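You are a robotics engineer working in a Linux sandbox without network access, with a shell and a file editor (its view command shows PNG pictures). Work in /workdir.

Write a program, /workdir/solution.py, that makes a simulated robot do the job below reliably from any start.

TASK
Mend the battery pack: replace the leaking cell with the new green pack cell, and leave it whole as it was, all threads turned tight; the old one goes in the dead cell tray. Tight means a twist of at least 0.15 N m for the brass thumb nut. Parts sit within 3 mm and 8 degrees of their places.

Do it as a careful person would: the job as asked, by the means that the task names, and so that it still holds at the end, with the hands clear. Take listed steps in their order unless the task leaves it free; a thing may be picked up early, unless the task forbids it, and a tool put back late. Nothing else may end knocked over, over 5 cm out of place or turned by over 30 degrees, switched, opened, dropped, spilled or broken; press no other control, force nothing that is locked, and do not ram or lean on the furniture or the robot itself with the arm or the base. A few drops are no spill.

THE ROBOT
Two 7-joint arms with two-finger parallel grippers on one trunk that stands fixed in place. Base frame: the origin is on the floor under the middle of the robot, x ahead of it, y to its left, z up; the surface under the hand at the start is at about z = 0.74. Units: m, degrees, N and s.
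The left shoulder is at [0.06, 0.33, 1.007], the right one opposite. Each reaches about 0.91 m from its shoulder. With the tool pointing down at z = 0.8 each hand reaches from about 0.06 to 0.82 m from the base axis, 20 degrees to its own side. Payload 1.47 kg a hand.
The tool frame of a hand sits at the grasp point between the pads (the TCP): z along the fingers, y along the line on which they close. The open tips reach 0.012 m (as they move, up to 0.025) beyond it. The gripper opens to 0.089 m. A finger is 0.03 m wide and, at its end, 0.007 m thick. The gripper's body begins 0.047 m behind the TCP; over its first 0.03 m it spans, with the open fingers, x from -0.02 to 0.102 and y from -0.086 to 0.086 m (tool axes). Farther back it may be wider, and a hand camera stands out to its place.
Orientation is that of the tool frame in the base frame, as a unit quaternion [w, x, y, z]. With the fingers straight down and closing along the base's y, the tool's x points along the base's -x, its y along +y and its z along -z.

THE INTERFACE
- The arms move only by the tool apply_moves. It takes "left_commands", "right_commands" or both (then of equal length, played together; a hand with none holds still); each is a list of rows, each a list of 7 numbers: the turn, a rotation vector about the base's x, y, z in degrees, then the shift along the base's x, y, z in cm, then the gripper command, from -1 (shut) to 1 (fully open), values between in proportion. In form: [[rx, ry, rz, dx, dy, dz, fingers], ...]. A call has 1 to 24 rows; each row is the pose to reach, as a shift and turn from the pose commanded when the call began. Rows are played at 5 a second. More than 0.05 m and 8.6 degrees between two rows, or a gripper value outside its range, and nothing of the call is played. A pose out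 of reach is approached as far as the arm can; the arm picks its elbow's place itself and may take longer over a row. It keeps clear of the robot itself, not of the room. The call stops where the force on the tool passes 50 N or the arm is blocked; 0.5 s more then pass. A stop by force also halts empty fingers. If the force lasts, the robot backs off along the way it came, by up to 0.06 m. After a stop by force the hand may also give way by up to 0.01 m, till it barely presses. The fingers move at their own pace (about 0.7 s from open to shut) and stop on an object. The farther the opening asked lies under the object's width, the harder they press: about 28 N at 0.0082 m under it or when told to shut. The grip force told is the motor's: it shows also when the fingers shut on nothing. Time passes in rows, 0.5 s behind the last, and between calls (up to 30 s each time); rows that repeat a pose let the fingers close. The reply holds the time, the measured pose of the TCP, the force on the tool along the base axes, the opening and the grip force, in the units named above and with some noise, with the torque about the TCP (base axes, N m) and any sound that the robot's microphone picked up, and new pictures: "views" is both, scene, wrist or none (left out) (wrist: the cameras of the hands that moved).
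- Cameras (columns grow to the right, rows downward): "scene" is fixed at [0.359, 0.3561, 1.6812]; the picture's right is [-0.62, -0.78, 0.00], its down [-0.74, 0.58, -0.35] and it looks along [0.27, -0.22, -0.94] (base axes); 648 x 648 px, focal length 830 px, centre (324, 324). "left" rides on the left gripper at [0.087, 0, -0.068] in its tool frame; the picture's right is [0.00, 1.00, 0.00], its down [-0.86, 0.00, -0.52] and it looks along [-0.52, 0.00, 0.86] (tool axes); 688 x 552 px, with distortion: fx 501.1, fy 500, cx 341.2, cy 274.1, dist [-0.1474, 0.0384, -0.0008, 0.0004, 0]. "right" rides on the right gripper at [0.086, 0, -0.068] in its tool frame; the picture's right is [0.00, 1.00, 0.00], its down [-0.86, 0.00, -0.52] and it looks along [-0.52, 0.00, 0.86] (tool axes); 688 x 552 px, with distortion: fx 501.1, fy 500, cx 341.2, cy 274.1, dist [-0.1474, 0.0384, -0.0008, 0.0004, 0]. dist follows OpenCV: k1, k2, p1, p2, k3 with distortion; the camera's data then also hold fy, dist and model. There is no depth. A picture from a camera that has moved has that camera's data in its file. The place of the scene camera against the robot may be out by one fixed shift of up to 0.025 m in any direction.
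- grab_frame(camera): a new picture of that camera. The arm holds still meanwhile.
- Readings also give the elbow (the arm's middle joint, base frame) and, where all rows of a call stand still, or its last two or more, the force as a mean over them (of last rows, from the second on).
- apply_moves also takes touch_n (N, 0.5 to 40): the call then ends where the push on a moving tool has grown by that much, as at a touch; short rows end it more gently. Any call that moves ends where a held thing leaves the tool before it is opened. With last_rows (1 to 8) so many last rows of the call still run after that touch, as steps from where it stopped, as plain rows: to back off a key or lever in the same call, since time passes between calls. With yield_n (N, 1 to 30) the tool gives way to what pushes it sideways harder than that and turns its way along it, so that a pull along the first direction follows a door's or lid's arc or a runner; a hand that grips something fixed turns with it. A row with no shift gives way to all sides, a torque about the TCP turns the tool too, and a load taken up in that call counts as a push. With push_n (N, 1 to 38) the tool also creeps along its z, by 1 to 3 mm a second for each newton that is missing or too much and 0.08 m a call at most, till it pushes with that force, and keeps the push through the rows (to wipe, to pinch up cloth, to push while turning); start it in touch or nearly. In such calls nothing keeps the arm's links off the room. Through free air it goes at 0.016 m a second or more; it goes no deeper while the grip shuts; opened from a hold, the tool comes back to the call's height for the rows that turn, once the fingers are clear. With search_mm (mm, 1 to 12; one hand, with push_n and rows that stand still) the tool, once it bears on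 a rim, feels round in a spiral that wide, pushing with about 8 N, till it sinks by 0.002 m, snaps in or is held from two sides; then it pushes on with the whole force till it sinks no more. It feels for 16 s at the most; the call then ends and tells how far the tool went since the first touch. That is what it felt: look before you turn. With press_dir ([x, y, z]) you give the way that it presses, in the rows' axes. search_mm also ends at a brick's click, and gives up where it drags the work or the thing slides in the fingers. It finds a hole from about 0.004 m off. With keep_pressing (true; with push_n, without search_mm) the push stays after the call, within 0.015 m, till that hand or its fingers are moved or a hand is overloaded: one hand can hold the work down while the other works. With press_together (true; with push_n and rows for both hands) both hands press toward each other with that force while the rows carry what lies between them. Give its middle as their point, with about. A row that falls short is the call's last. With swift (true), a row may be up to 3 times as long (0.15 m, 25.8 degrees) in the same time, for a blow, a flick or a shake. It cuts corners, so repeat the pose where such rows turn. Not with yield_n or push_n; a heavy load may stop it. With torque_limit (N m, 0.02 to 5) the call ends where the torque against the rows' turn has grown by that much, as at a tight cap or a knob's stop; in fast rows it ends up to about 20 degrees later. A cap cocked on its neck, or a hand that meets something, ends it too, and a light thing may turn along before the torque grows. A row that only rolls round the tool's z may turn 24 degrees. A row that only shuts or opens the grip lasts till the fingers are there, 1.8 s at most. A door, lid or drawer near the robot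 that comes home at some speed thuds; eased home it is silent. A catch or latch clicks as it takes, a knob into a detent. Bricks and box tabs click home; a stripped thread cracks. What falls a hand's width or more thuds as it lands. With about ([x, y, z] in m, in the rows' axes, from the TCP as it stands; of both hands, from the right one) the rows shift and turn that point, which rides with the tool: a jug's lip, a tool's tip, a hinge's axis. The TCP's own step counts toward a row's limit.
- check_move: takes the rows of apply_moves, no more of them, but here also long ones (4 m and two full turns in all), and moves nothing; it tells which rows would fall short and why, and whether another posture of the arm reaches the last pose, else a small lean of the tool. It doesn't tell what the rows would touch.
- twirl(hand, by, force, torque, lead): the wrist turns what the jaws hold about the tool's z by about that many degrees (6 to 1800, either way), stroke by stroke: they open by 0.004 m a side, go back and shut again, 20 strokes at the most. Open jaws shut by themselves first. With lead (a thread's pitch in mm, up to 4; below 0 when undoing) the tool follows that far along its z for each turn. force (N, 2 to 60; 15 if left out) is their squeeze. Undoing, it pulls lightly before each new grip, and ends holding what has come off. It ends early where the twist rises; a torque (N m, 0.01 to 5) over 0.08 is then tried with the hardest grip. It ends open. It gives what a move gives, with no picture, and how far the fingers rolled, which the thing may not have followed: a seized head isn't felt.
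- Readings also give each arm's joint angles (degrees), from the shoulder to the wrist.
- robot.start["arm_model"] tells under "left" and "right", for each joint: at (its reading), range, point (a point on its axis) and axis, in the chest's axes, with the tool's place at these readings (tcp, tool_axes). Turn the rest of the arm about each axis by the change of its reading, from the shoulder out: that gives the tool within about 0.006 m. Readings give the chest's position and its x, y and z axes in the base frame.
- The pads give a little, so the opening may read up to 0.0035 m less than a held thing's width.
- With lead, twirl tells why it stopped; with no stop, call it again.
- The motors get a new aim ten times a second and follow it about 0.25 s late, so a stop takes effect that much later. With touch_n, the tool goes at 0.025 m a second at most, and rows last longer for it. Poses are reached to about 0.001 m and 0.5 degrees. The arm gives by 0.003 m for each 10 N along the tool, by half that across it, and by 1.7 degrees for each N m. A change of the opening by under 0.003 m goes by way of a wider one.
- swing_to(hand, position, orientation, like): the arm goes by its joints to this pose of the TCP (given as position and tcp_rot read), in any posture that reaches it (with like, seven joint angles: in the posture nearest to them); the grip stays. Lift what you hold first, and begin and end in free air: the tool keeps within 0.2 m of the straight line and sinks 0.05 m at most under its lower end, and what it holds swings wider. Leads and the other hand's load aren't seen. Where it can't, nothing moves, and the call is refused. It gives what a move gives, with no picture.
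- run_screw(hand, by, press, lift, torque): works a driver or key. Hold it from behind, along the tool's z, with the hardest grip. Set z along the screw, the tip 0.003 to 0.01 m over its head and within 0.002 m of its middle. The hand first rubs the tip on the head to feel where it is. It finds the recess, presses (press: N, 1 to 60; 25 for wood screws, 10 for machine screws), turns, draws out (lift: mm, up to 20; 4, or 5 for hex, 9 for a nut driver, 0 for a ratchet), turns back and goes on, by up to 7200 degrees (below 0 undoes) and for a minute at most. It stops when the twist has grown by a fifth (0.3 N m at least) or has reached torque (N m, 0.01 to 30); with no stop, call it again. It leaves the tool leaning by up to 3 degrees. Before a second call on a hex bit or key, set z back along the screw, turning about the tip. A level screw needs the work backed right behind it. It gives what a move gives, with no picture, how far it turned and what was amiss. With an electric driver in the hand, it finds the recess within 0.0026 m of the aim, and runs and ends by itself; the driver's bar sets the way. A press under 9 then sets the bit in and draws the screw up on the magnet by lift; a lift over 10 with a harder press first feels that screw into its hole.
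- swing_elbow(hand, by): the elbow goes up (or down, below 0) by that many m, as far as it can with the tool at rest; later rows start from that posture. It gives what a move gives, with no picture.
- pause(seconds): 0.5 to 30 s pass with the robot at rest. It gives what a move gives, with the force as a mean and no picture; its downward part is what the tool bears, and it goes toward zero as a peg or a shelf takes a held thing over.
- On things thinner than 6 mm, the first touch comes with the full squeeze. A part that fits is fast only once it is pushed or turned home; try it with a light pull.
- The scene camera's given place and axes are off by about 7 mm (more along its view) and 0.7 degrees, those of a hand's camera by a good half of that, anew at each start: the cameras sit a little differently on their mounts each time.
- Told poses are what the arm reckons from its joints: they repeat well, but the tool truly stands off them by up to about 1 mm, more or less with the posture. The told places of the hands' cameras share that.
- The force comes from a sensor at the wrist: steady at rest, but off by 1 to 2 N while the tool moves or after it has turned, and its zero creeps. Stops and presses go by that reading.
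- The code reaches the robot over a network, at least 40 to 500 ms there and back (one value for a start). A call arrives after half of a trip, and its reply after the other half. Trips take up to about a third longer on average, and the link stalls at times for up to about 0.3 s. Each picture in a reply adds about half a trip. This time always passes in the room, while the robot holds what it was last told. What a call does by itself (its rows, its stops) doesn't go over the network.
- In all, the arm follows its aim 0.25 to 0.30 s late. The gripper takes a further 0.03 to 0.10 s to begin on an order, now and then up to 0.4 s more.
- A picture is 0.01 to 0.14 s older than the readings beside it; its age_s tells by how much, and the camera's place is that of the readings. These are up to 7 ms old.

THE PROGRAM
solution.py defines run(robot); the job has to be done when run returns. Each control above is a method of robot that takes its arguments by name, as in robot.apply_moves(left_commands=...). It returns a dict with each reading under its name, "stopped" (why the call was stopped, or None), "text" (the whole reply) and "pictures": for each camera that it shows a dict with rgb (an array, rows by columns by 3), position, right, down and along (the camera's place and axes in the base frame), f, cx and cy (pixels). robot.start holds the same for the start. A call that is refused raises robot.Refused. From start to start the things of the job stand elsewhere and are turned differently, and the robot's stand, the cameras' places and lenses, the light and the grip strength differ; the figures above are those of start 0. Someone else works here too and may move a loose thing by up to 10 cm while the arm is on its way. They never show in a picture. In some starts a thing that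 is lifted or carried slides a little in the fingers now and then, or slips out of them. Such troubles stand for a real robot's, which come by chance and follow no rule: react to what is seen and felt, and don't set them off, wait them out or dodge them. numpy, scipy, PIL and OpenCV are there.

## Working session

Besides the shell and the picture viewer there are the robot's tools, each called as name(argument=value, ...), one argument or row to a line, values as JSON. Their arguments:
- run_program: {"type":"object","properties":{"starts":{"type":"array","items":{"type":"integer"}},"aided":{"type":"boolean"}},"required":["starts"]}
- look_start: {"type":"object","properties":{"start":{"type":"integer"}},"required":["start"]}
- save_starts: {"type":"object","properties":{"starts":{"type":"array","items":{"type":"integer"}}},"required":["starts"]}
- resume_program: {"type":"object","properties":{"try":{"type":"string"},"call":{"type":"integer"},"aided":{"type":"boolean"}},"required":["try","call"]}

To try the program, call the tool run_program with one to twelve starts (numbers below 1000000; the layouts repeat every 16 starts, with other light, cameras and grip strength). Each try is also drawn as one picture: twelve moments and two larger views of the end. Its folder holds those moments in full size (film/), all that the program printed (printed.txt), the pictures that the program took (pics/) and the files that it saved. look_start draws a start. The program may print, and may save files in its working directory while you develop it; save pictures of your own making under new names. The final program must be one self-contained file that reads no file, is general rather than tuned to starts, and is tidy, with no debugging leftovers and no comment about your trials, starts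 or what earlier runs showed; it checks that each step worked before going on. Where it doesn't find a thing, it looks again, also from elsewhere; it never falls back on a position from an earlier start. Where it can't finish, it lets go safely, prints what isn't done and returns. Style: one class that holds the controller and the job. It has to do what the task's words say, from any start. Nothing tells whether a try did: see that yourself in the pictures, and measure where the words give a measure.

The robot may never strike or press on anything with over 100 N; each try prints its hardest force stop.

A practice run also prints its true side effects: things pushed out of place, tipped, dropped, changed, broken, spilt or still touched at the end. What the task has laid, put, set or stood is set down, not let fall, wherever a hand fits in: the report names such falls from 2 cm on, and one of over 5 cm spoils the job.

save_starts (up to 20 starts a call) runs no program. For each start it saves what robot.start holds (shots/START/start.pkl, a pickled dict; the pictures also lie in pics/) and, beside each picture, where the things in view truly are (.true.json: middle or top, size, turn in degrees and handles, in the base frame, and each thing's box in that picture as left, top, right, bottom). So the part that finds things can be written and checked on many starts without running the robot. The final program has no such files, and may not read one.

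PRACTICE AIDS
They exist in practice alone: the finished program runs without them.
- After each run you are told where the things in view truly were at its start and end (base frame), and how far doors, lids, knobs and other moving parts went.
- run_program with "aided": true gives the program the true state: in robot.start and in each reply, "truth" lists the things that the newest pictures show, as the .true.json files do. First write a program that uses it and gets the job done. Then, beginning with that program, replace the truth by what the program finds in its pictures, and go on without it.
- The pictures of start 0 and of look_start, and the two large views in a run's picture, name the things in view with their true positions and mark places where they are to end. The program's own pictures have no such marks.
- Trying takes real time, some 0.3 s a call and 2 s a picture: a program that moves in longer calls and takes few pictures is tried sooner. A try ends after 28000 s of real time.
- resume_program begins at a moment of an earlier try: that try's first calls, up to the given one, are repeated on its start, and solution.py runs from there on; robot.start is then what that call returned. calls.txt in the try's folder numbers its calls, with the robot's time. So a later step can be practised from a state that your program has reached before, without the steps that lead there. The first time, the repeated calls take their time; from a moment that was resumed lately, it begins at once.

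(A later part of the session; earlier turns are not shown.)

```bash
cd /workdir && cat src/f_job.py src/z_run.py | head -c 29000
```

```text
    # Keeping track

    def look(self, thing, view=None):
        """Measures a loose thing anew; tells how far from its last place it now is."""
        before, view = thing.place, view or self.snap()
        fit = self.fit(self.group(thing), [view], thing.slack)
        if fit.support > 0.3:
            thing.place = fit.pose
        elif thing.rests or not self.note(thing, self.find(thing, [view])):
            thing.lost = True
            raise RuntimeError(f'the {thing.name} is not where it was')
        return apart(before, thing.place)

    def examine(self, thing, place):
        """Looks for a thing about a place from up to three sides; tells whether it is there."""
        sides, views = np.array_split(WORKING_YAWS, 3), []
        for yaws in sorted(sides, key=lambda yaws: abs(yaws.mean() - self.yaw(self.hand()))):
            self.travel(self.viewpoint(place, 0.2, yaws[2:5]))
            views.append(self.snap())
            if not thing.rests and self.note(thing, self.find(thing, views[-1:])):
                return True
        return bool(thing.rests) and self.note(thing, self.locate(thing, views))

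    def search(self, thing):
        """Looks for a thing about its last place, then from all the lookouts."""
        if not self.held:
            self.fingers(0.06)
        if thing.rests:
            self.leave(thing, None)
        thing.lost = True
        if thing.place is not None and self.examine(thing, thing.place):
            return
        for lookout in LOOKOUTS:
            self.travel(lookout)
            place = (self.locate if thing.rests else self.find)(thing, [self.snap()])
            if place is not None and self.examine(thing, place):
                return
        raise RuntimeError(f'the {thing.name} is nowhere to be seen')

    def retrace(self, part):
        """Finds a lost part and tells apart whether it stands on the table or sits in its place."""
        self.search(part)
        x, y, z = (inv(self.base.place @ part.home) @ part.place)[:3, 3]
        if self.upright(part):
            part.place = frame(*part.place[:2, 3], self.table, self.yaw(part.place))
        elif np.hypot(x, y) < 0.003 and z < part.entry - 0.004 and part.place[2, 2] > 0.99:
            part.on, part.place = 'pack', raised(part.home, max(z, 0))

    def gauge(self, view):
        """Measures how the held thing sits in the fingers, in which it may have slid."""
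        slides = [(0, 0), *product((0, -0.006, 0.006), (-0.004, -0.009, -0.014))]
        still, *slid = [self.fit([self.held], [view], IN_HAND, self.hand() @ frame(x, 0, z) @ self.held.place)
                        for x, z in slides]
        best = max(slid, key=lambda fit: fit.score)
        fit = best if best.score > still.score + 0.15 * abs(still.score) + 6 else still
        if fit.support > 0.3:
            self.held.place = inv(self.hand()) @ fit.pose

    def gap(self, part):
        """How far a part is above its place in the pack."""
        return (inv(self.base.place @ part.home) @ self.pose(part))[2, 3]

    def share(self, view, solid, mask):
        """How much of a solid's picture lies in the mask."""
        inside = self.covered(view, [solid]) & ~self.covered(view, view.fingers, 7)
        return (inside & mask).sum() / max(inside.sum(), 1)

    # Handling

    def reach_for(self, thing, fitting=False):
        """Brings the open fingers round a thing, following it if it has moved."""
        loose = self.base if thing.on == 'pack' else thing
        self.fingers(self.span(thing))
        grasp = self.grasp(thing, fitting)
        for _ in range(5):
            self.travel(raised(self.pose(thing) @ grasp, 0.065))
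            moved = self.look(loose)
            if moved < 0.015:
                self.settle(raised(self.pose(thing) @ grasp, 0.065))
                touched = self.creep(self.pose(thing) @ grasp)
                moved = self.look(loose)
                if moved < 0.003:
                    if not touched:
                        self.settle(self.pose(thing) @ grasp)
                    elif apart(self.hand(), self.pose(thing) @ grasp) > 0.003:
                        if loose is thing:
                            thing.lost = True
                            thing.snags.append(obstacle(hand_solids(self.span(thing))[:2], self.hand()))
                        raise RuntimeError(f'something is in the way of the {thing.name}')
                    return
                self.move(raised(self.hand(), 0.065))
            if moved > 0.015:
                grasp = self.grasp(thing, fitting)
        raise RuntimeError(f'the {thing.name} keeps moving')

    def grip(self, thing):
        """Shuts the fingers on a thing; gives the load that the empty hand bore."""
        load = self.load()
        self.fingers(0)
        if abs(self.reading['left_grip_width'] - thing.width) > 0.004:
            self.fingers(thing.opening)
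            thing.lost = True
            raise RuntimeError(f'the fingers missed the {thing.name}')
        return load

    def take(self, thing):
        """Notes that the gripped thing now goes with the hand, square between the fingers."""
        place = inv(self.hand()) @ self.pose(thing)
        thing.place = frame(place[0, 3], 0, place[2, 3], 0, pitch_of(place)) @ frame(yaw=180 * (place[1, 1] < 0))
        thing.on, thing.snags, self.held = 'hand', [], thing

    def release(self, on):
        thing = self.held
        self.leave(thing, on)
        self.fingers(thing.opening)

    def pick_up(self, part, fitting=False):
        """Takes a part from the table or out of the pack and lifts it clear."""
        source = part.on
        if source == 'pack' and part.clipped:
            self.hold_down(part)
        if source == 'pack' and part.colour == 'brass':
            load = self.unscrew(part)
        else:
            self.reach_for(part, fitting)
            load = self.grip(part)
        start = self.hand()
        height = 0.03 if self.lowest(part, self.pose(part)) < 0.003 else PACK_TOP + 0.012
        self.take(part)
        if self.feel(0.02, 20) or self.load() - load > 3:
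            self.creep(start)
            self.release(source)
            raise RuntimeError(f'the {part.name} does not come off')
        self.move(raised(self.hand(), max(height - self.lowest(part, self.pose(part)), 0)), step=0.012)

    def set_down(self, goal):
        """Lowers the held thing until it rests, with the hand near goal, and lets go."""
        thing = self.held
        spot = goal @ thing.place
        self.travel(raised(goal, 0.035))
        self.gauge(self.snap())
        goal = spot @ inv(thing.place)
        self.settle(raised(goal, 0.035))
        if self.creep(raised(goal, 0.014)):
            self.ground &= self.relief([thing]) == 0
            raise RuntimeError(f'there is no room to set the {thing.name} down')
        if not self.feel(-0.026, 2.5):
            raise RuntimeError(f'the {thing.name} found nothing to rest on')
        self.release('table')
        thing.place = spot
        self.move(raised(self.hand(), 0.04), step=0.015)

    def park(self):
        """Sets the held part down on free table, as nearly upright as the hand can lean."""
        part = self.held
        self.gauge(self.snap())
        self.set_down(self.choose(*self.parking(part)))
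        part.lost = part.place[2, 2] < 0.999
        part.place = frame(*part.place[:2, 3], self.table, self.yaw(part.place))

    def hold_down(self, part):
        """Has the right hand press on the pack's floor, out of the way of the part's grasp."""
        def grasp():
            return self.pose(part) @ self.grasp(part)

        if self.right_hand and self.can_reach(left=grasp()):
            return
        self.let_up()
        self.travel(self.viewpoint(self.base.place, 0.2))
        self.look(self.base)
        for stance in self.stances()[self.attempt::4][:15]:
            self.right_hand = obstacle(hand_solids(0), stance)
            if self.can_reach(left=grasp(), right=stance):
                break
        else:
            self.right_hand = None
            raise RuntimeError('the right hand cannot get at the pack')
        self.opening['right'] = 0
        self.tuck([self.hand()])
        for back, rise in ((0.13, 0.05), (0.02, 0.03)):
            self.move(raised(stance @ frame(z=back), rise), 'right')
        if self.creep(raised(stance, 0.012), 'right') or not self.feel(-0.018, 3, 'right'):
            self.let_up()
            raise RuntimeError("the right hand missed the pack's floor")
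        self.play([((0, 0, 0), (0, 0, 0))] * 6, 'right',
                  push_n=30, press_dir=[0, 0, -1], keep_pressing=True)

    def let_up(self):
        """Takes the right hand out of the pack and back to its rest."""
        if self.right_hand:
            stance = self.right_hand.place
            self.tuck([self.hand()])
            if apart(self.hand('right'), stance) < 0.025:
                self.play([((0, 0, 0), (0, 0, rise)) for rise in np.arange(1, 10) * 0.005], 'right')
            if apart(self.hand('right'), stance) < 0.12:
                self.move(raised(stance @ frame(z=0.13), 0.05), 'right')
            self.move(RIGHT_REST, 'right')
            self.right_hand = None

    def seat(self, part):
        """Brings the held part down on its place in the pack and pushes it home."""
        slack = THREAD_LENGTH + 0.0014 if part.colour == 'brass' else 0.003
        for nudge in ((0, 0), (0, 0), (0.0015, 0), (-0.0015, 0), (0, 0.0015), (0, -0.0015)):
            home = frame(*nudge) @ part.home

            def goal(rise):
                return raised(self.base.place @ home @ inv(part.place), rise)

            high, low = PACK_TOP + 0.012 - home[2, 3], part.entry + 0.003
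            self.travel(goal(high))
            self.aim(part)
            self.settle(goal(high))
            if not self.creep(goal(low)):
                self.aim(part)
                self.settle(goal(low))
                self.feel(-low - 0.003 - part.force / 1500, part.force)
                if self.gap(part) < slack:
                    return
            self.move(raised(self.hand(), high - self.gap(part)), step=0.008)
        raise RuntimeError(f'the {part.name} does not go into its place')

    def aim(self, part):
        """Measures the held part and, unless that hides it, the pack."""
        view = self.snap()
        self.gauge(view)
        if part is not self.cover:
            self.look(self.base, view)
        if part.colour == 'brass':
            # The cover has play, so it doesn't tell exactly where the studs are.
            cover, fit = self.pose(self.cover), self.fit([self.studs], [view], self.studs.slack, reaches=(8, 4, 3))
            if fit.support > 0.4:
                self.base.place, self.cover.place = fit.pose, inv(fit.pose) @ cover

    def touch_top(self, part, force):
        """Presses on a part with the shut fingertips; gives the height of its top over the due one."""
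        top = part.home @ frame(z=max(solid[:, 2].max() for solid, _ in part.shape) + FINGERTIP)
        goal = frame(*(self.base.place @ top)[:3, 3], self.yaw(self.hand()))
        self.move(raised(goal, 0.012))
        self.fingers(0)
        if not self.feel(-0.02 - force / 1500, force):
            raise RuntimeError(f'the {part.name} is not to be felt')
        height = (self.hand() - goal)[2, 3]
        self.move(raised(goal, 0.02), step=0.01)
        return height

    def confirm(self, part):
        """Feels whether a part is all the way down in its place."""
        height = self.touch_top(part, part.force)
        part.seated = -0.003 < height < 0.0012
        part.place = part.home if part.seated else raised(part.home, max(height, 0))
        if not part.seated:
            raise RuntimeError(f'the {part.name} does not sit in its place')

    def comes_off(self, nut, load):
        """Pulls lightly on a gripped nut that is at the end of its thread; tells whether it follows."""
        if self.gap(nut) < THREAD_LENGTH - 1e-4:
            return False
        start = self.hand()
        if self.feel(0.004, 3.5 + max(load - self.load(), 0)) or self.load() - load > 1.8:
            self.settle(start)
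            return False
        nut.place = raised(nut.place, 0.004)
        return True

    def unscrew(self, nut):
        """Turns a nut off its stud and ends holding it; gives the load that the empty hand bore."""
        low, high = self.sweep(nut)
        lead = (high - low) / 360 * THREAD_PITCH
        self.reach_for(nut)
        for stroke in range(int(2 * THREAD_LENGTH / lead)):
            self.rewind(low, high)
            load = self.grip(nut)
            if self.comes_off(nut, load):
                return load
            # A nut that binds at the end of its thread must not take the pack along.
            rise = np.clip(THREAD_LENGTH - self.gap(nut), 0, lead)
            self.roll(high - low, rise, 18 if stroke else 12, torque_limit=0.12 if self.gap(nut) > 0.002 else 1)
            nut.place = raised(nut.place, rise)
            if self.comes_off(nut, load):
                return load
            self.fingers(nut.opening)
        raise RuntimeError('the thumb nut does not come loose')

    def screw(self, nut):
        """Turns a nut on its stud down until it is tight."""
        low, high = self.sweep(nut)
        stroke = min(high - low, 180)
        first = (low + high + stroke) / 2
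        self.reach_for(nut)
        for _ in range(int(1.6 * THREAD_LENGTH / THREAD_PITCH * 360 / stroke)):
            self.rewind(first, first - 1.3 * stroke)
            reply = self.call('twirl', hand='left', by=stroke, force=60, torque=TIGHT,
                              lead=THREAD_PITCH * 1000)
            self.opening['left'] = self.reading['left_grip_width']
            if 'torque asked' in (reply['stopped'] or ''):
                break
        else:
            nut.seated = False
        self.fingers(nut.opening)
        self.move(raised(self.hand(), 0.04))
        nut.place = nut.home if nut.seated else nut.place
        self.search(self.base)
        if not nut.seated:
            raise RuntimeError('the thumb nut does not get tight')
        self.travel(raised(self.pose(nut) @ self.grasp(nut), 0.04))
        self.confirm(nut)

    def slide(self, goal):
        """Slides the closed pack over the table by its handle."""
        self.reach_for(self.cover)
        self.grip(self.cover)
        self.move(goal @ inv(self.base.place) @ self.hand(), step=0.004)
        self.base.place = goal
        self.fingers(self.cover.opening)
        self.move(raised(self.hand(), 0.065))
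        self.look(self.base)

    # The steps of the job

    def survey(self):
        """Maps the table, finds the things and learns how the camera sits on the hand."""
        self.move(RIGHT_REST, 'right')
        self.unfold()
        self.fingers(FULL_OPENING)
        views = []
        for lookout in LOOKOUTS:
            self.move(frame(0.02 * np.sin(2 * self.attempt), -0.01 * self.attempt) @ lookout)
            views.append(self.snap())
        self.balance(views)
        self.base.on, self.base.place = 'table', frame(z=-1)
        self.carve(views)
        if not self.note(self.base, self.find(self.base, views, 0.4)):
            raise RuntimeError('the pack is nowhere to be seen')
        self.carve(views)
        near = []
        for yaws in np.array_split(WORKING_YAWS, 3):
            self.travel(self.viewpoint(self.base.place, 0.17, [yaws[len(yaws) // 2]]))
            near.append(self.snap())
        self.calibrate(near, views)
        self.travel(raised(self.pose(self.cover) @ self.grasp(self.cover), 0.05))
        self.table += self.touch_top(self.cover, 2.5)
        self.base.place[2, 3] = self.table
        self.calibrate(near, views)
        self.carve(views + near)
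        for thing in (self.tray, self.new_cell):
            if not self.note(thing, self.find(thing, views + near)):
                self.search(thing)
        self.carve(views + near)
        self.origin = self.base.place

    def calibrate(self, near, far):
        """Fits the pack's place and the camera's mount to several views at once."""
        for views in (near, near + far):
            fit = self.fit(self.group(self.base), views, STANDING, mount_slack=ON_MOUNT)
            self.base.place = fit.pose
        if fit.support < 0.6:
            self.mount = np.eye(4)
            raise RuntimeError('the views of the pack do not agree')

    def draw_near(self):
        """Slides the pack a little toward the shoulder if the arm barely reaches a nut."""
        shifts = np.array([shift for shift in product(np.arange(-6, 7) * 0.005, repeat=2) if norm(shift) < 0.034])
        places = np.array([frame(*shift) @ self.origin for shift in shifts])
        reach = np.min([self.reach(places @ nut.home @ frame(z=nut.grip + 0.02)) for nut in self.nuts], 0)
        room = self.clearance(self.field(self.others(self.group(self.base))), places,
                              lattice([self.base.body]))
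        best = np.argmax(np.minimum(reach, 0.015) + np.minimum(room, 0.004) - 0.1 * norm(shifts, axis=1))
        if shifts[best].any():
            self.slide(places[best])

    def push_back(self):
        """Slides the pack back to where it stood if the work has shifted or turned it."""
        x, y, _, yaw, _, _ = figures(inv(self.origin) @ self.base.place)
        if np.hypot(x, y) > 0.012 or abs(yaw) > 8:
            self.slide(self.origin)

    def take_off(self, part):
        """Sees to it that a part stands upright and free on the table, wherever it is now."""
        for _ in range(7):
            if part.lost:
                self.retrace(part)
            if self.upright(part) and not part.snags:
                return
            self.pick_up(part)
            self.park()
        raise RuntimeError(f'the {part.name} does not stand upright')

    def inspect_cells(self):
        """Finds which cell leaks and which way round each one lies, by its red band."""
        self.fingers(0.06)
        self.travel(self.viewpoint(self.base.place, 0.14 + 0.01 * self.attempt))
        view = self.snap()
        self.look(self.base, view)
        (body, _), (band, _), _ = CELL['shape']
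        slots = []
        for y in SLOTS:
            homes = [frame(0, y, 0.012, yaw) for yaw in (0, 180)]
            red = [self.share(view, placed(self.base.place @ home, band), self.tinted(view, 'red'))
                   for home in homes]
            home = homes[np.argmax(red)]
            green = self.share(view, placed(self.base.place @ home, body), self.tinted(view, 'green'))
            slots.append((green, abs(red[0] - red[1]), home))
        slots.sort(key=lambda slot: slot[0])
        if slots[0][0] > slots[1][0] / 2 or slots[0][1] < 0.1:
            raise RuntimeError('the leaking cell cannot be told from the others')
        for cell, (_, _, home) in zip((self.old_cell, *self.good_cells), slots):
            cell.on, cell.home, cell.place = 'pack', home, home
        self.new_cell.home = self.old_cell.home

    def discard(self, cell):
        """Lays the cell in the tray."""
        if cell.on != 'pack' and self.in_tray(cell):
            return
        if cell.lost:
            self.retrace(cell)
        self.pick_up(cell)
        self.let_up()
        self.travel(self.viewpoint(self.tray.place, 0.15))
        self.look(self.tray)
        level = TRAY_FLOOR + CELL_RADIUS
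        poses = np.array([
            self.tray.place @ frame(x, 0, level + 0.033 * np.sin(np.radians(abs(pitch))), yaw, pitch, roll)
            @ frame(z=-CELL_RADIUS) @ inv(cell.place)
            for x, yaw, pitch, roll in product((0, -0.014, 0.014), (0, 180), (0, -10, 10, -18, 18), (0, -8, 8))])
        field = self.field(self.others([cell, self.tray]))
        self.set_down(self.choose(poses, self.merit(field, poses, self.body(cell.opening))))
        if not self.in_tray(cell):
            cell.lost = True
            raise RuntimeError('the leaking cell is not in the tray')

    def in_tray(self, cell):
        self.fingers(0.06)
        self.travel(self.viewpoint(self.tray.place, 0.15))
        view = self.snap()
        self.look(self.tray, view)
        floor = placed(self.tray.place, TRAY['shape'][1][0])
        return self.share(view, floor, self.tinted(view, cell.colour)) > 0.07

    def put_on(self, part):
        """Fits a part into the pack; one that sits wrong from an earlier attempt comes off first."""
        self.take_off(part)
        self.let_up()
        if part is self.cover:
            self.travel(self.viewpoint(self.base.place, 0.14))
            self.look(self.base)
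        self.pick_up(part, fitting=True)
        if part.colour == 'brass':
            yaw = np.mean(self.sweep(part)) + figures(part.place)[3] - figures(self.base.place)[3]
            part.home = frame(*part.home[:3, 3], yaw)
        self.seat(part)
        self.release('pack')
        if part.colour == 'brass':
            part.place, part.seated = raised(part.home, self.gap(part)), True
        else:
            part.place = part.home
            self.confirm(part)

    def fasten(self, nut):
        if nut.lost:
            self.retrace(nut)
            nut.seated = nut.on == 'pack'
        if not nut.seated:
            self.put_on(nut)
        self.screw(nut)

    def withdraw(self):
        self.let_up()
        self.move(raised(self.hand(), max(self.table + 0.2 - self.hand()[2, 3], 0)))

    def recover(self):
        """Frees the hands, and finds the pack and the tray again if they have gone missing."""
        if not self.held and self.opening['left'] == 0:
            self.fingers(self.reading['left_grip_width'] + 0.005)
        self.move(raised(self.hand(), max(self.table + 0.17 - self.hand()[2, 3], 0)), step=0.01)
        self.let_up()
        for thing in (self.base, self.tray):
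            if thing.lost:
                self.search(thing)
        if self.held:
            part = self.held
            self.park()
            part.lost = True

    def steps(self):
        layers = [*self.nuts, self.cover, self.board, *self.bars]
        return [
            ('look the table over', self.survey),
            ('draw the pack near', self.draw_near),
            *[(f'take off the {part.name}', partial(self.take_off, part)) for part in layers],
            ('find the leaking cell', self.inspect_cells),
            ('put the leaking cell in the tray', partial(self.discard, self.old_cell)),
            *[(f'fit the {part.name}', partial(self.put_on, part))
              for part in (self.new_cell, *self.bars, self.board, self.cover)],
            *[('tighten the thumb nut', partial(self.fasten, nut)) for nut in (*self.nuts, self.nuts[0])],
            ('push the pack back', self.push_back),
            ('draw the hands back', self.withdraw)]

    def persist(self, label, step):
        """Runs a step until it works, eight times at the most; tells whether it did."""
        for self.attempt in range(8):
            try:
                if self.attempt:
                    self.recover()
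                step()
                return True
            except (RuntimeError, self.robot.Refused) as trouble:
                print(f'Trying to {label}: {trouble}')
        return False

    def mend(self):
        steps = self.steps()
        while steps and self.persist(*steps[0]):
            steps.pop(0)
        if steps:
            self.persist('let go', self.give_up)
            print('Not done:', ', '.join(label for label, _ in steps))
        else:
            print('The pack is mended.')

    def give_up(self):
        self.base.lost = self.tray.lost = False
        self.recover()
        self.withdraw()
def run(robot):
    PackMender(robot).mend()
```

```bash
cd /workdir && cat src/c_see.py src/d_map.py
```

```text
    # Where things are

    def pose(self, thing):
        if thing.on == 'pack':
            return self.base.place @ thing.place
        return self.hand() @ thing.place if thing.on == 'hand' else thing.place

    def leave(self, thing, on):
        """Notes that a thing now rests, where it is, on the table, the pack or who knows what."""
        pose = self.pose(thing)
        thing.on, thing.place = on, inv(self.base.place) @ pose if on == 'pack' else pose
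        if thing is self.held:
            self.held = None

    def note(self, thing, pose):
        """Notes that a loose thing was found in this pose, if there is one; tells whether there is."""
        if pose is not None:
            thing.on, thing.place, thing.lost = 'table', pose, False
        return pose is not None

    def lowest(self, thing, pose):
        """The height over the table of the thing's lowest point in that pose."""
        return min(placed(pose, solid)[:, 2].min() for solid, _ in thing.shape) - self.table

    def upright(self, part):
        """Whether a part stands flat on the table."""
        return abs(placed(self.pose(part), part.body * (1, 1, 0))[:, 2] - self.table).max() < 0.003

    def group(self, thing):
        """The thing and all that moves with it."""
        return [thing] + [part for part in self.things if thing is self.base and part.on == 'pack']

    def solids(self, things):
        return [(placed(self.pose(thing), solid), colour)
                for thing in things if thing.on for solid, colour in thing.shape]

    def others(self, things):
        everything = self.things + [self.right_hand] * bool(self.right_hand)
        return [other for other in everything if not any(other is thing for thing in things)]

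    # Seeing

    def snap(self):
        picture = self.call('grab_frame', camera='left')['pictures']['left']
        camera = frame(*picture['position'])
        axes = np.transpose([picture['right'], picture['down'], picture['along']])
        camera[:3, :3] = Rotation.from_matrix(axes).as_matrix()
        fingers = [placed(self.hand(), solid)
                   for solid in hand_solids(self.reading['left_grip_width'])[:8]]
        return SimpleNamespace(
            rgb=picture['rgb'].astype(np.float32), camera=camera, fingers=fingers, mixes={},
            focus=np.array([picture['f'], picture.get('fy', picture['f'])]),
            centre=np.array([picture['cx'], picture['cy']]),
            dist=np.array(picture.get('dist', np.zeros(5))))

    def project(self, view, points, mount=None):
        camera = view.camera @ (self.mount if mount is None else mount)
        local = (points - camera[:3, 3]) @ camera[:3, :3]
        x, y = np.moveaxis(local[..., :2] / np.maximum(local[..., 2:], 0.005), -1, 0)
        square = np.minimum(x * x + y * y, 1.5)
        k1, k2, p1, p2, k3 = view.dist
        scale = 1 + square * (k1 + square * (k2 + square * k3))
        x_near, y_near = np.clip(x, -1.2, 1.2), np.clip(y, -1.2, 1.2)
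        cross = 2 * x_near * y_near
        bent = [x * scale + p1 * cross + p2 * (square + 2 * x_near ** 2),
                y * scale + p2 * cross + p1 * (square + 2 * y_near ** 2)]
        return np.stack(bent, -1) * view.focus + view.centre

    def on_level(self, view, pixels, height):
        """The places at that height over the table which the pixels show."""
        camera = view.camera @ self.mount
        flat = (np.reshape(pixels, (-1, 1, 2)) - view.centre) / view.focus
        flat = cv2.undistortPoints(flat, np.eye(3), view.dist)[:, 0]
        rays = np.c_[flat, np.ones(len(flat))] @ camera[:3, :3].T
        drop = self.table + height - camera[2, 3]
        return camera[:2, 3] + rays[:, :2] * drop / np.minimum(rays[:, 2:], -0.05)

    def outline(self, view, solid):
        """Points about four pixels apart on a solid's silhouette, and its direction there."""
        camera = view.camera @ self.mount
        local = (solid - camera[:3, 3]) @ camera[:3, :3]
        flat = local[:, :2] / np.maximum(local[:, 2:], 0.005) * view.focus
        hull = cv2.convexHull(flat.astype(np.float32), returnPoints=False).ravel()
        ahead = np.roll(hull, -1)
        counts = np.clip(norm(flat[ahead] - flat[hull], axis=1) // 4, 1, 60).astype(int)
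        sides = np.repeat(solid[ahead] - solid[hull], counts, 0)
        shares = np.concatenate([(np.arange(count) + 0.5) / count for count in counts])
        return np.repeat(solid[hull], counts, 0) + sides * shares[:, None], sides

    def paint(self, mask, pixels, rim=0):
        polygon = [np.round(np.clip(pixels, -9999, 9999)).astype(np.int32)]
        cv2.fillPoly(mask, polygon, 1)
        if rim:
            cv2.polylines(mask, polygon, True, 1, 2 * rim)

    def covered(self, view, solids, rim=0):
        """The mask of the pixels that the solids take up."""
        mask = np.zeros(view.rgb.shape[:2], np.uint8)
        for solid in solids:
            self.paint(mask, self.project(view, self.outline(view, solid)[0]), rim)
        return mask > 0

    def tinted(self, view, colour):
        """The mask of the pixels that have this colour."""
        if 'hsv' not in view.mixes:
            even = cv2.GaussianBlur(view.rgb * self.white.astype(np.float32), (0, 0), 1)
            view.mixes['hsv'] = cv2.split(cv2.cvtColor(even, cv2.COLOR_RGB2HSV))
        hue, saturation, value = view.mixes['hsv']
        if colour == 'dark':
            return value < 85
        _, (low, high), least = COLOURS[colour]
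        return ((hue - low) % 360 < high - low) & (saturation > least) & (value > 25)

    def edges(self, view, pose, shape, front, reach):
        """Looks across the unhidden outline of a shape for the edges of its colours.

        Gives for each point of the outline: the point, the outward direction in the picture,
        the pixel of the edge, whether there is one and whether the point can be seen.
        """
        hidden = self.covered(view, view.fingers, 7).astype(np.uint8)
        own, size = np.zeros_like(hidden), np.array(hidden.shape[::-1])
        middle = shape[0][0].mean(0)
        centre = placed(pose, middle)
        facing = np.sign(pose[:3, 2] @ (view.camera[:3, 3] - centre))
        eye = placed(inv(pose), view.camera[:3, 3])
        # Higher solids hide lower ones, and nearer ones those of the same height.
        layers = [(centre[2] + np.max(facing * (solid - middle)[:, 2]) - 1e-4 * norm(solid.mean(0) - eye),
                   placed(pose, solid), colour, own) for solid, colour in shape]
        layers += [(solid[:, 2].max(), solid, None, hidden) for solid in front]
        marks = []
        for _, solid, colour, mask in sorted(layers, key=lambda layer: -layer[0]):
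            points, sides = self.outline(view, solid)
            pixels = self.project(view, points)
            if colour:
                along = self.project(view, points + 1e-3 * sides) - pixels
                out = along[:, ::-1] * (1, -1) / (norm(along, axis=1, keepdims=True) + 1e-12)
                column, row = np.clip(pixels, 0, size - 1).astype(int).T
                inside = np.all((pixels > 3) & (pixels < size - 4), 1)
                offset, found = self.steepest(view, colour, pixels, out, reach)
                mark = (points, out, pixels + out * offset[:, None], found,
                        inside & (hidden[row, column] == 0))
                marks.append([entry[own[row, column] == 0] for entry in mark])
            self.paint(mask, pixels, 2)
        return [np.concatenate(column) for column in zip(*marks)]

    def steepest(self, view, colour, pixels, out, reach):
        """How far out from each pixel the colour falls off most, and whether it clearly does."""
        if colour not in view.mixes:
            mix = view.rgb @ (COLOURS[colour][0] * self.white).astype(np.float32)
            view.mixes[colour] = cv2.GaussianBlur(mix, (0, 0), 0.8)
        offsets = np.arange(-reach - 2, reach + 3)
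        grid = (pixels[:, None] + out[:, None] * offsets[:, None]).astype(np.float32)
        line = cv2.remap(view.mixes[colour], grid, None, cv2.INTER_LINEAR,
                         borderMode=cv2.BORDER_REPLICATE)
        fall = (line[:, :-2] - line[:, 2:]) / 2
        best = np.argmax(fall[:, 1:-1], 1) + 1
        before, peak, after = (fall[np.arange(len(fall)), best + k] for k in (-1, 0, 1))
        fine = np.clip((before - after) / np.minimum(2 * (before - 2 * peak + after), -1e-6), -1, 1)
        return best - 1 - reach + fine, (peak > 4) & (peak >= before) & (peak >= after)

    def fit(self, things, views, slack, start=None, mount_slack=(0,) * 6, reaches=(16, 8, 4, 3)):
        """Shifts a rigid group of things until its outlines lie on the edges in the views.

        Gives the first thing's pose, the share of the visible outline that lies on an edge, the
        share of the outline that is visible and a score by which to compare fits. With
        mount_slack it also corrects the camera.
        """
        first = things[0]
        start = self.pose(first) if start is None else start
        shape = [(placed(np.eye(4) if thing is first else thing.place, solid), colour)
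                 for thing in things for solid, colour in thing.shape]
        front = [solid for solid, _ in self.solids(self.others(things))]
        mount, scale = self.mount, np.r_[slack, mount_slack]
        state, nudges = np.zeros(12), 1e-3 * np.eye(12)[scale > 0]
        axes = frame(*placed(start, first.middle), np.degrees(np.arctan2(-start[0, 1], start[1, 1])))
        rest = inv(axes) @ start

        def poses(state):
            return axes @ frame(*(state * scale)[:6]) @ rest, mount @ frame(*(state * scale)[6:])

        def misses(state):
            pose, camera = poses(state)
            return np.concatenate([
                ((self.project(view, placed(pose, points), camera) - edge) * out).sum(1)
                for view, (points, out, edge) in zip(views, marks)])

        for reach in reaches:
            pose, self.mount = poses(state)
            marks, visible = [], []
            for view in views:
                points, out, edge, found, seen = self.edges(view, pose, shape, front, reach)
                used = found & seen
                marks.append((placed(inv(pose), points[used]), out[used], edge[used]))
                visible += list(seen)
            for soft in (reach, reach / 3, max(reach / 8, 0.6)):
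                miss = misses(state)
                slope = np.array([misses(state + nudge) - miss for nudge in nudges]) * 1e3
                weighted = slope / (1 + (miss / soft) ** 2)
                state[scale > 0] -= np.linalg.solve(weighted @ slope.T + 4 * np.eye(len(slope)),
                                                    weighted @ miss + 4 * state[scale > 0])
        pose, self.mount = poses(state)
        hits = np.sum(abs(misses(state)) < 1.5)
        return SimpleNamespace(pose=pose, support=hits / max(np.sum(visible), 25),
                               seen=np.mean(visible), score=hits - 0.3 * np.sum(visible))

    def patches(self, thing, view, colour):
        """The mask of the pixels in a colour that no other known thing accounts for."""
        same = [solid for solid, tint in self.solids(self.others(self.group(thing))) if tint == colour]
        return self.tinted(view, colour) & ~self.covered(view, same + view.fingers, 4)

    def guesses(self, thing, view):
        """Poses in which the thing could stand on the table, from patches of its colour and size."""
        shell = self.cover if thing is self.base and self.cover.on == 'pack' else thing
        mask = self.patches(thing, view, shell.colour).astype(np.uint8)
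        mask = cv2.morphologyEx(mask, cv2.MORPH_CLOSE, np.ones((5, 5)))
        body = shell.body if shell is thing else placed(shell.place, shell.body)
        size, middle = np.ptp(body, axis=0), (body.min(0) + body.max(0)) / 2
        wanted = np.sort(size[:2])
        for contour in cv2.findContours(mask, cv2.RETR_EXTERNAL, cv2.CHAIN_APPROX_NONE)[0]:
            places = self.on_level(view, contour, middle[2]).astype(np.float32)
            centre, sides, angle = cv2.minAreaRect(places)
            if np.all((np.sort(sides) > 0.65 * wanted) & (np.sort(sides) < 1.3 * wanted + size[2])):
                angle += 90 * (sides[0] < sides[1])
                for turn in (0, 180) if wanted[1] > 1.3 * wanted[0] else (0, 90, 180, 270):
                    yield frame(*centre, self.table, angle + turn) @ frame(-middle[0])

    def find(self, thing, views, least=0.55):
        """The pose of a thing that stands anywhere on the table in the views, or None."""
        inland = self.distances(self.ground)
        fits = [self.fit(self.group(thing), [view], thing.slack, guess)
                for view in views for guess in self.guesses(thing, view)
                if inland[self.cell_of(guess[:3, 3])] < thing.body[:, 1].max() + 0.015]
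        fits = [fit for fit in fits if fit.support > least and fit.seen > 0.5]
        return max(fits, key=lambda fit: fit.support * (1 + fit.seen)).pose if fits else None

    def likelihood(self, part, view):
        """For each pixel, how much it speaks for or against showing the part."""
        weights = np.select([self.covered(view, view.fingers, 4), self.tinted(view, part.colour)],
                            [0, 0.3], -1).astype(np.float32)
        mask = self.patches(part, view, part.colour).astype(np.uint8)
        largest = norm(np.ptp(part.body, axis=0)) * view.focus[0] / (view.camera[2, 3] - self.table - 0.1)
        for contour in cv2.findContours(mask, cv2.RETR_EXTERNAL, cv2.CHAIN_APPROX_NONE)[0]:
            if 5 < np.ptp(contour, axis=0).max() < largest:
                cv2.fillConvexPoly(weights, cv2.convexHull(contour), 1)
        return cv2.GaussianBlur(weights, (0, 0), 2)

    def tumbles(self, part, views):
        """Poses at any height and tilt in which a part covers patches of its colour in all views."""
        random, body = np.random.default_rng(self.attempt), part.body - part.middle
        ends, radius = body[random.integers(len(body), size=(2, 80))], norm(body, axis=1).max()
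        points = ends[0] + (ends[1] - ends[0]) * random.random((80, 1)) ** 3
        tops = np.maximum(self.relief(self.others([part])), np.minimum(self.room, 0.03))
        tops = cv2.dilate(tops, np.ones((int(2 * radius / MAP_CELL),) * 2)) + 0.008
        offshore = self.distances(self.ground) > 0.03
        weights, seeds = [self.likelihood(part, view) for view in views], []
        for view, weight in zip(views, weights):
            pixels = np.argwhere(weight > 0.5)[:, ::-1]
            if len(pixels):
                heights = part.middle[2] + np.maximum(random.uniform(-0.04, 0.08, (1500, 1)), 0)
                places = self.on_level(view, random.choice(pixels, 1500), heights)
                seeds += list(np.c_[places, self.table + heights, random.uniform(0, 360, 1500)])

        def rate(rows):
            turns = Rotation.from_euler('ZYX', rows[:, 3:], degrees=True).as_matrix()
            low = rows[:, 2] + (turns[:, 2] @ body.T).min(1) - self.table
            rows[:, 2] += np.clip(low, 0, tops[self.cell_of(rows)]) - low
            world = rows[:, None, :3] + points @ turns.transpose(0, 2, 1)
            return -1e3 * offshore[self.cell_of(rows)] + sum(
                cv2.remap(weight, self.project(view, world).astype(np.float32), None, cv2.INTER_NEAREST).mean(1)
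                / norm(rows[:, :3] - view.camera[:3, 3], axis=1) for view, weight in zip(views, weights))

        for pitch in part.rests if seeds else ():
            rows = np.c_[seeds, np.tile((pitch, 0), (len(seeds), 1))]
            rows = rows[np.argsort(-rate(rows))[:100:5]]
            for spread in 0.75 ** np.arange(12):
                steps = random.normal(size=(len(rows), 60, 6)) * random.integers(2, size=(len(rows), 60, 6))
                steps[:, 0] = 0
                brood = rows[:, None] + steps * spread * (*[0.25 * radius] * 3, 15, 120 * radius, 120 * radius)
                rows = brood[range(len(rows)), rate(brood.reshape(-1, 6)).reshape(-1, 60).argmax(1)]
            rows = rows[np.argsort(-rate(rows))[:10:2]]
            for row, turn in product(rows[rate(rows) > 0], (0, 180)):
                yield frame(*row) @ frame(yaw=turn) @ frame(*-part.middle)

    def locate(self, part, views):
        """The pose of a part that lies anyhow in the views, or None."""
        fits = [self.fit([part], views, FALLEN, start, reaches=(24, 16, 8, 4, 3))
                for start in self.tumbles(part, views)]
        fits = [fit for fit in fits
                if fit.support > 0.5 and fit.seen > 0.3 and self.lowest(part, fit.pose) > -0.0025]
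        if not fits:
            return None
        pose = max(fits, key=lambda fit: fit.score).pose
        if part.slender:
            pose = frame(*placed(pose, part.middle), *figures(pose)[3:5]) @ frame(*-part.middle)
        return pose
    # The map

    def cell_of(self, points):
        index = np.floor((points[..., :2] - MAP_CORNER) / MAP_CELL).astype(int)
        return tuple(np.moveaxis(np.clip(index, 0, np.array(MAP_SHAPE) - 1), -1, 0))

    def distances(self, mask):
        """How far each cell of the map is from the mask."""
        return cv2.distanceTransform((~mask).astype(np.uint8), cv2.DIST_L2, 3) * MAP_CELL

    def balance(self, views):
        """Sets the gains that make the table a medium grey."""
        pixels = np.vstack([cv2.blur(view.rgb, (7, 7))[::7, ::7].reshape(-1, 3) for view in views])
        pixels = pixels[(pixels.min(1) > 0.7 * pixels.max(1)) & (pixels.mean(1) > 60)]
        tint = np.median(pixels / pixels[:, 1:2], 0)
        self.white = 150 / np.median(pixels[:, 1]) / tint

    def bare(self, view):
        """The mask of the pixels that show the bare table."""
        even = view.rgb * self.white.astype(np.float32)
        red, green, blue = cv2.split(np.log(cv2.GaussianBlur(even, (0, 0), 2.5) + 6))
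        sharp = cv2.GaussianBlur(even[..., 1], (0, 0), 1.2)
        rough = cv2.morphologyEx(sharp, cv2.MORPH_GRADIENT, np.ones((3, 3))) > 0.14 * sharp
        grey = (abs(red - blue) < 0.04) & (abs(red + blue - 2 * green) < 0.06)
        mask = (grey & (sharp > 70) & (sharp < 240) & ~rough).astype(np.uint8)
        mask = cv2.morphologyEx(mask, cv2.MORPH_OPEN, np.ones((9, 9)))
        _, labels, stats, _ = cv2.connectedComponentsWithStats(mask)
        large = (stats[:, cv2.CC_STAT_AREA] > 12000)[labels] & (mask > 0)
        return cv2.erode(large.astype(np.uint8), np.ones((5, 5))) > 0

    def carve(self, views):
        """Maps the bare table, and how high all else can be, from the sight lines to the table."""
        rows, columns = np.mgrid[1:MAP_SHAPE[0]:3, 1:MAP_SHAPE[1]:3]
        places = MAP_CORNER + (np.dstack([rows, columns]) + 0.5) * MAP_CELL
        room = np.ones(rows.shape, np.float32)
        for view in views:
            bare = self.bare(view).astype(np.uint8)
            for height in np.arange(0, min(0.25, view.camera[2, 3] - self.table - 0.05), 0.01):
                points = np.dstack([places, np.full(rows.shape, self.table + height)])
                pixels = self.project(view, points).astype(np.float32)
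                free = cv2.remap(bare, pixels, None, cv2.INTER_NEAREST) > 0
                room[free] = np.minimum(room[free], height)
        ground = cv2.morphologyEx((room == 0).astype(np.uint8), cv2.MORPH_OPEN, np.ones((2, 2)))
        labels = cv2.connectedComponents(ground)[1]
        ground = (ground > 0) & (labels == np.argmax(np.bincount(labels.ravel(), ground.ravel())))
        columns = np.flatnonzero(ground.sum(0) > 5)
        if not len(columns):
            raise RuntimeError('the table is not to be seen')
        self.wall = MAP_CORNER[1] + 3 * MAP_CELL * (columns[-1] + 1)
        for column in columns:
            room[:np.argmax(ground[:, column]), column] = 0
        # Left of the table is a wall. Elsewhere only the leaflet, which leans back, is taller
        # than the instruments.
        room[:, :columns[0]] = INSTRUMENT_HEIGHT
        slope = room.copy()
        for row in range(1, len(room)):
            slope[row] = np.minimum(slope[row], slope[row - 1] + 3 * MAP_CELL * LEAFLET_SLOPE)
        limit = np.clip(slope, INSTRUMENT_HEIGHT, LEAFLET_HEIGHT)
        room[:, :columns[-1] + 1] = np.minimum(room, limit)[:, :columns[-1] + 1]
        self.ground, self.room = (np.kron(coarse, np.ones((3, 3), coarse.dtype))
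                                  for coarse in (ground, room))
        taken = self.distances(self.relief(self.things) > 0)
        self.ground |= taken == 0
        self.room[taken < 0.012] = 0

    def relief(self, things):
        """The heights of the things' tops, as a map."""
        heights = np.zeros(MAP_SHAPE, np.float32)
        for thing in things:
            layer = np.zeros(MAP_SHAPE, np.float32)
            for solid, _ in self.solids([thing]):
                hull = cv2.convexHull(np.transpose(self.cell_of(solid)[::-1]).astype(np.int32))
                cv2.fillConvexPoly(layer, hull, float(solid[:, 2].max() - self.table))
            heights = np.maximum(heights, layer)
        return heights
```

```bash
cd /workdir && cat dev/devclass.py | head -150; cat dev/t.sh dev/f.sh dev/lg.sh
```

```text
import pickle, time, traceback, os, sys, zlib


def fmt(pose):
    f = figures(pose)
    return f'[{f[0]:.4f} {f[1]:.4f} {f[2]:.4f} | {f[3]:.1f} {f[4]:.1f} {f[5]:.1f}]'


DROPS, SHARE, CHANCE, SEED = 2, 0.7, 0.2, 1


class Dev(PackMender):
    def __init__(self, robot):
        if 'arm_model' not in robot.start:
            robot.start['arm_model'] = {'left': None}
            robot.start.setdefault('chest position', [0, 0, 1.0071])
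        super().__init__(robot)
        self.log = open('log.txt', 'w', buffering=1)
        self.calls = 0
        self.shots = 0
        self.cpu = time.process_time()
        self.rng = np.random.default_rng(int(abs(np.sum(robot.start['right_joint angles']) * 1000 + np.sum(robot.start['left_joint angles']) * 77)) + SEED)
        self.drops = DROPS * (self.rng.random() < SHARE)
        self.fuse = None
        self.quiet = False

    def take(self, thing):
        super().take(thing)
        self.fuse = self.rng.uniform(0.025, 0.28) if self.drops > 0 and self.rng.random() < CHANCE else None

    def play(self, steps, side='left', **options):
        if self.held and self.fuse is not None and side == 'left' and not options:
            way = np.cumsum(norm(np.diff([(0, 0, 0)] + [shift for _, shift in steps], axis=0), axis=1))
            if way[-1] > self.fuse:
                at = int(np.argmax(way > self.fuse))
                rows = self.rows(steps, side)[:at + 3]
                for row in rows[at:]:
                    row[6] = (self.held.width + 0.004) / FULL_OPENING * 2 - 1
                self.say('INJECT', self.held.name, fmt(self.pose(self.held)))
                self.drops, self.fuse = self.drops - 1, None
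                self.call('apply_moves', left_commands=rows)
                return super().play([((0, 0, 0), (0, 0, 0))] * 3)
            self.fuse -= way[-1]
        return super().play(steps, side, **options)

    def locate(self, part, views):
        self.quiet, self.fits = True, []
        pose = super().locate(part, views)
        self.quiet = False
        best = sorted(self.fits, key=lambda fit: -fit.score)[:1]
        self.say(f'   locate {part.name} v{[v.number for v in views]}', 'None' if pose is None else fmt(pose @ frame(*part.middle)), len(self.fits),
                 [f'{fit.support:.2f}/{fit.seen:.2f}/{fit.score:.0f}' for fit in best], self.truth(part))
        self.fits = []
        return pose

    def truth(self, part):
        name = {'cover': 'battery pack cover', 'thumb nut': 'brass thumb nut', 'board': 'protection board', 'clamp bar': 'cell clamp bar', 'new cell': 'green pack cell'}.get(part.name, part.name)
        return [(t['centre'], t['yaw'], t['tilt']) for t in self.reading.get('truth') or [] if t['name'] == name and 'centre' in t]

    def gauge(self, view):
        self.quiet, self.fits, before = True, [], self.held.place
        super().gauge(view)
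        self.quiet = False
        self.say(f'   gauge {self.held.name} v{view.number} {fmt(self.held.place)} d{((self.held.place - before)[:3, 3] * 1000).round(1)} sup {self.fits[0].support:.2f} score {self.fits[0].score:.0f}/{max(f.score for f in self.fits[1:]):.0f}')
        self.fits = []

    def say(self, *words):
        print(*words, file=self.log)

    def who(self):
        names, f = [], sys._getframe(2)
        while f and len(names) < 5:
            if f.f_code.co_name not in ('call', 'play', '<genexpr>', '<listcomp>', 'run', 'snap', 'fit', 'persist', 'mend', 'wrapped', '<module>', '_run_code', '_run_module_as_main'):
                names.append(f.f_code.co_name)
            f = f.f_back
        return '<'.join(names[:4])

    def call(self, control, **arguments):
        spent = time.process_time() - self.cpu
        try:
            reply = super().call(control, **arguments)
        except self.robot.Refused as error:
            self.say('REFUSED', control, error)
            raise
        self.cpu = time.process_time()
        self.calls += 1
        side = 'right' if 'right_commands' in arguments and 'left_commands' not in arguments else 'left'
        opts = {k: (len(v) if 'commands' in k else v) for k, v in arguments.items()}
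        r = self.reading
        if control == 'check_move':
            self.say(f'{self.calls} check', reply['text'][:300].replace('\n', ' | '))
        elif control != 'grab_frame':
            self.say(f"{self.calls} t={r['time_s']} {self.who()} {control if control != 'apply_moves' else ''}{list(opts.values())} {side[0]}{fmt(self.hand(side))} F{r[side + '_force']} T{r[side + '_torque'][2]} w{r[side + '_grip_width']}"
                     + (f' sw{self.elbows([self.hand()])[0][0]:.0f}' if side == 'left' else '') + ' j' + ','.join(f'{a:.0f}' for a in r[side + '_joint angles']) + (f' cpu{spent:.1f}' if spent > 1 else '')
                     + (f" HEARD {reply['heard']}" if reply.get('heard') else '') + (f" STOP {reply['stopped'][:(30 if 'asked' in reply['stopped'] else 200)]}" if reply.get('stopped') else ''))
        return reply

    def snap(self):
        view = super().snap()
        self.shots += 1
        view.number = self.shots
        meta = {k: v for k, v in vars(view).items() if k not in ('rgb', 'mixes')}
        meta.update(truth=self.reading.get('truth'), hand=self.hand(), call=self.calls, state=self.state(small=True))
        os.makedirs('v', exist_ok=True)
        pickle.dump(meta, open(f'v/{self.shots:03d}.pkl', 'wb'))
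        cv2.imwrite(f'v/{self.shots:03d}.png', view.rgb[..., ::-1].astype(np.uint8))
        self.say(f'{self.calls} VIEW {self.shots} {self.who()}')
        return view

    def fit(self, things, views, slack, *args, **options):
        before = self.pose(things[0]) if things[0].on else None
        result = super().fit(things, views, slack, *args, **options)
        if self.quiet:
            self.fits.append(result)
            return result
        self.say(f"   fit {things[0].name}({things[0].on}) v{[v.number for v in views]} {fmt(result.pose)} sup {result.support:.2f} seen {result.seen:.2f}",
                 '' if before is None else 'd ' + fmt(inv(before) @ result.pose))
        return result

    def state(self, small=False):
        skip = ('robot', 'log', 'cpu', 'reading', 'calls', 'shots') + (('room', 'ground', 'views') if small else ())
        return zlib.compress(pickle.dumps({k: v for k, v in vars(self).items() if k not in skip}))

    def persist(self, label, step):
        self.number = getattr(self, 'number', -1) + 1
        if self.number < self.first:
            return True
        if self.number > self.last:
            raise SystemExit
        self.say(f'== STEP {self.number} {label} call {self.calls} t={self.reading["time_s"]}')
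        open(f'state{self.number:02d}_{self.calls}.bin', 'wb').write(self.state())

        def wrapped():
            try:
                step()
            except RuntimeError as error:
                self.say('TROUBLE', error)
                raise
        return super().persist(label, wrapped)

    def recover(self):
        try:
            super().recover()
        except RuntimeError as error:
            self.say('TROUBLE in recover', error)
            raise

    def carve(self, views):
        super().carve(views)
        self.say(f'   wall {self.wall:.3f} ground {self.ground.sum() * MAP_CELL ** 2:.3f}')
#!/bin/bash
# t.sh run k before after [width]: the lines round the k-th TROUBLE
n=$(grep -n TROUBLE /workdir/runs/$1/log.txt | sed -n $2p | cut -d: -f1)
sed -n $((n-$3)),$((n+$4))p /workdir/runs/$1/log.txt | grep -v "every row\|VIEW\|settle" | sed -E 's/ t=[0-9.]+//; s/(<[a-z_]+)<[a-z_<]+/\1/; s/ T[-0-9.]+ / /; s/stopped in row ([0-9]+) \((left|right) hand\):?/r\1/; s/(\.[0-9]{4})[0-9]+/\1/g' | cut -c1-${5:-200}
#!/bin/bash
# f.sh run firstline lastline [width]
sed -n $2,$3p /workdir/runs/$1/log.txt | grep -v "every row is in reach\|tuck<\|examine<\|<examine" | sed -E 's/<go//; s/ t=[0-9.]+//; s/stopped in row ([0-9]+) \((left|right) hand\):?/r\1/; s/ j[-0-9,]+//; s/(<[a-z_]+)<[a-z_<]+/\1/' | cut -c1-${4:-175}
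#!/bin/bash
# lg.sh run from to : compact log between two call numbers
awk -v a=$2 -v b=$3 '{ if ($1 ~ /^[0-9]+$/) n=$1; if (n>=a && n<=b) print }' /workdir/runs/$1/log.txt | grep -v "check time\|every row is in reach" | sed -E 's/ T[-0-9.e]+ / /; s/<go//; s/ t=[0-9.]+//; s/stopped in row ([0-9]+) \((left|right) hand\):?/r\1/; s/(\.[0-9]{4})[0-9]+/\1/g' | cut -c1-${4:-170}
```

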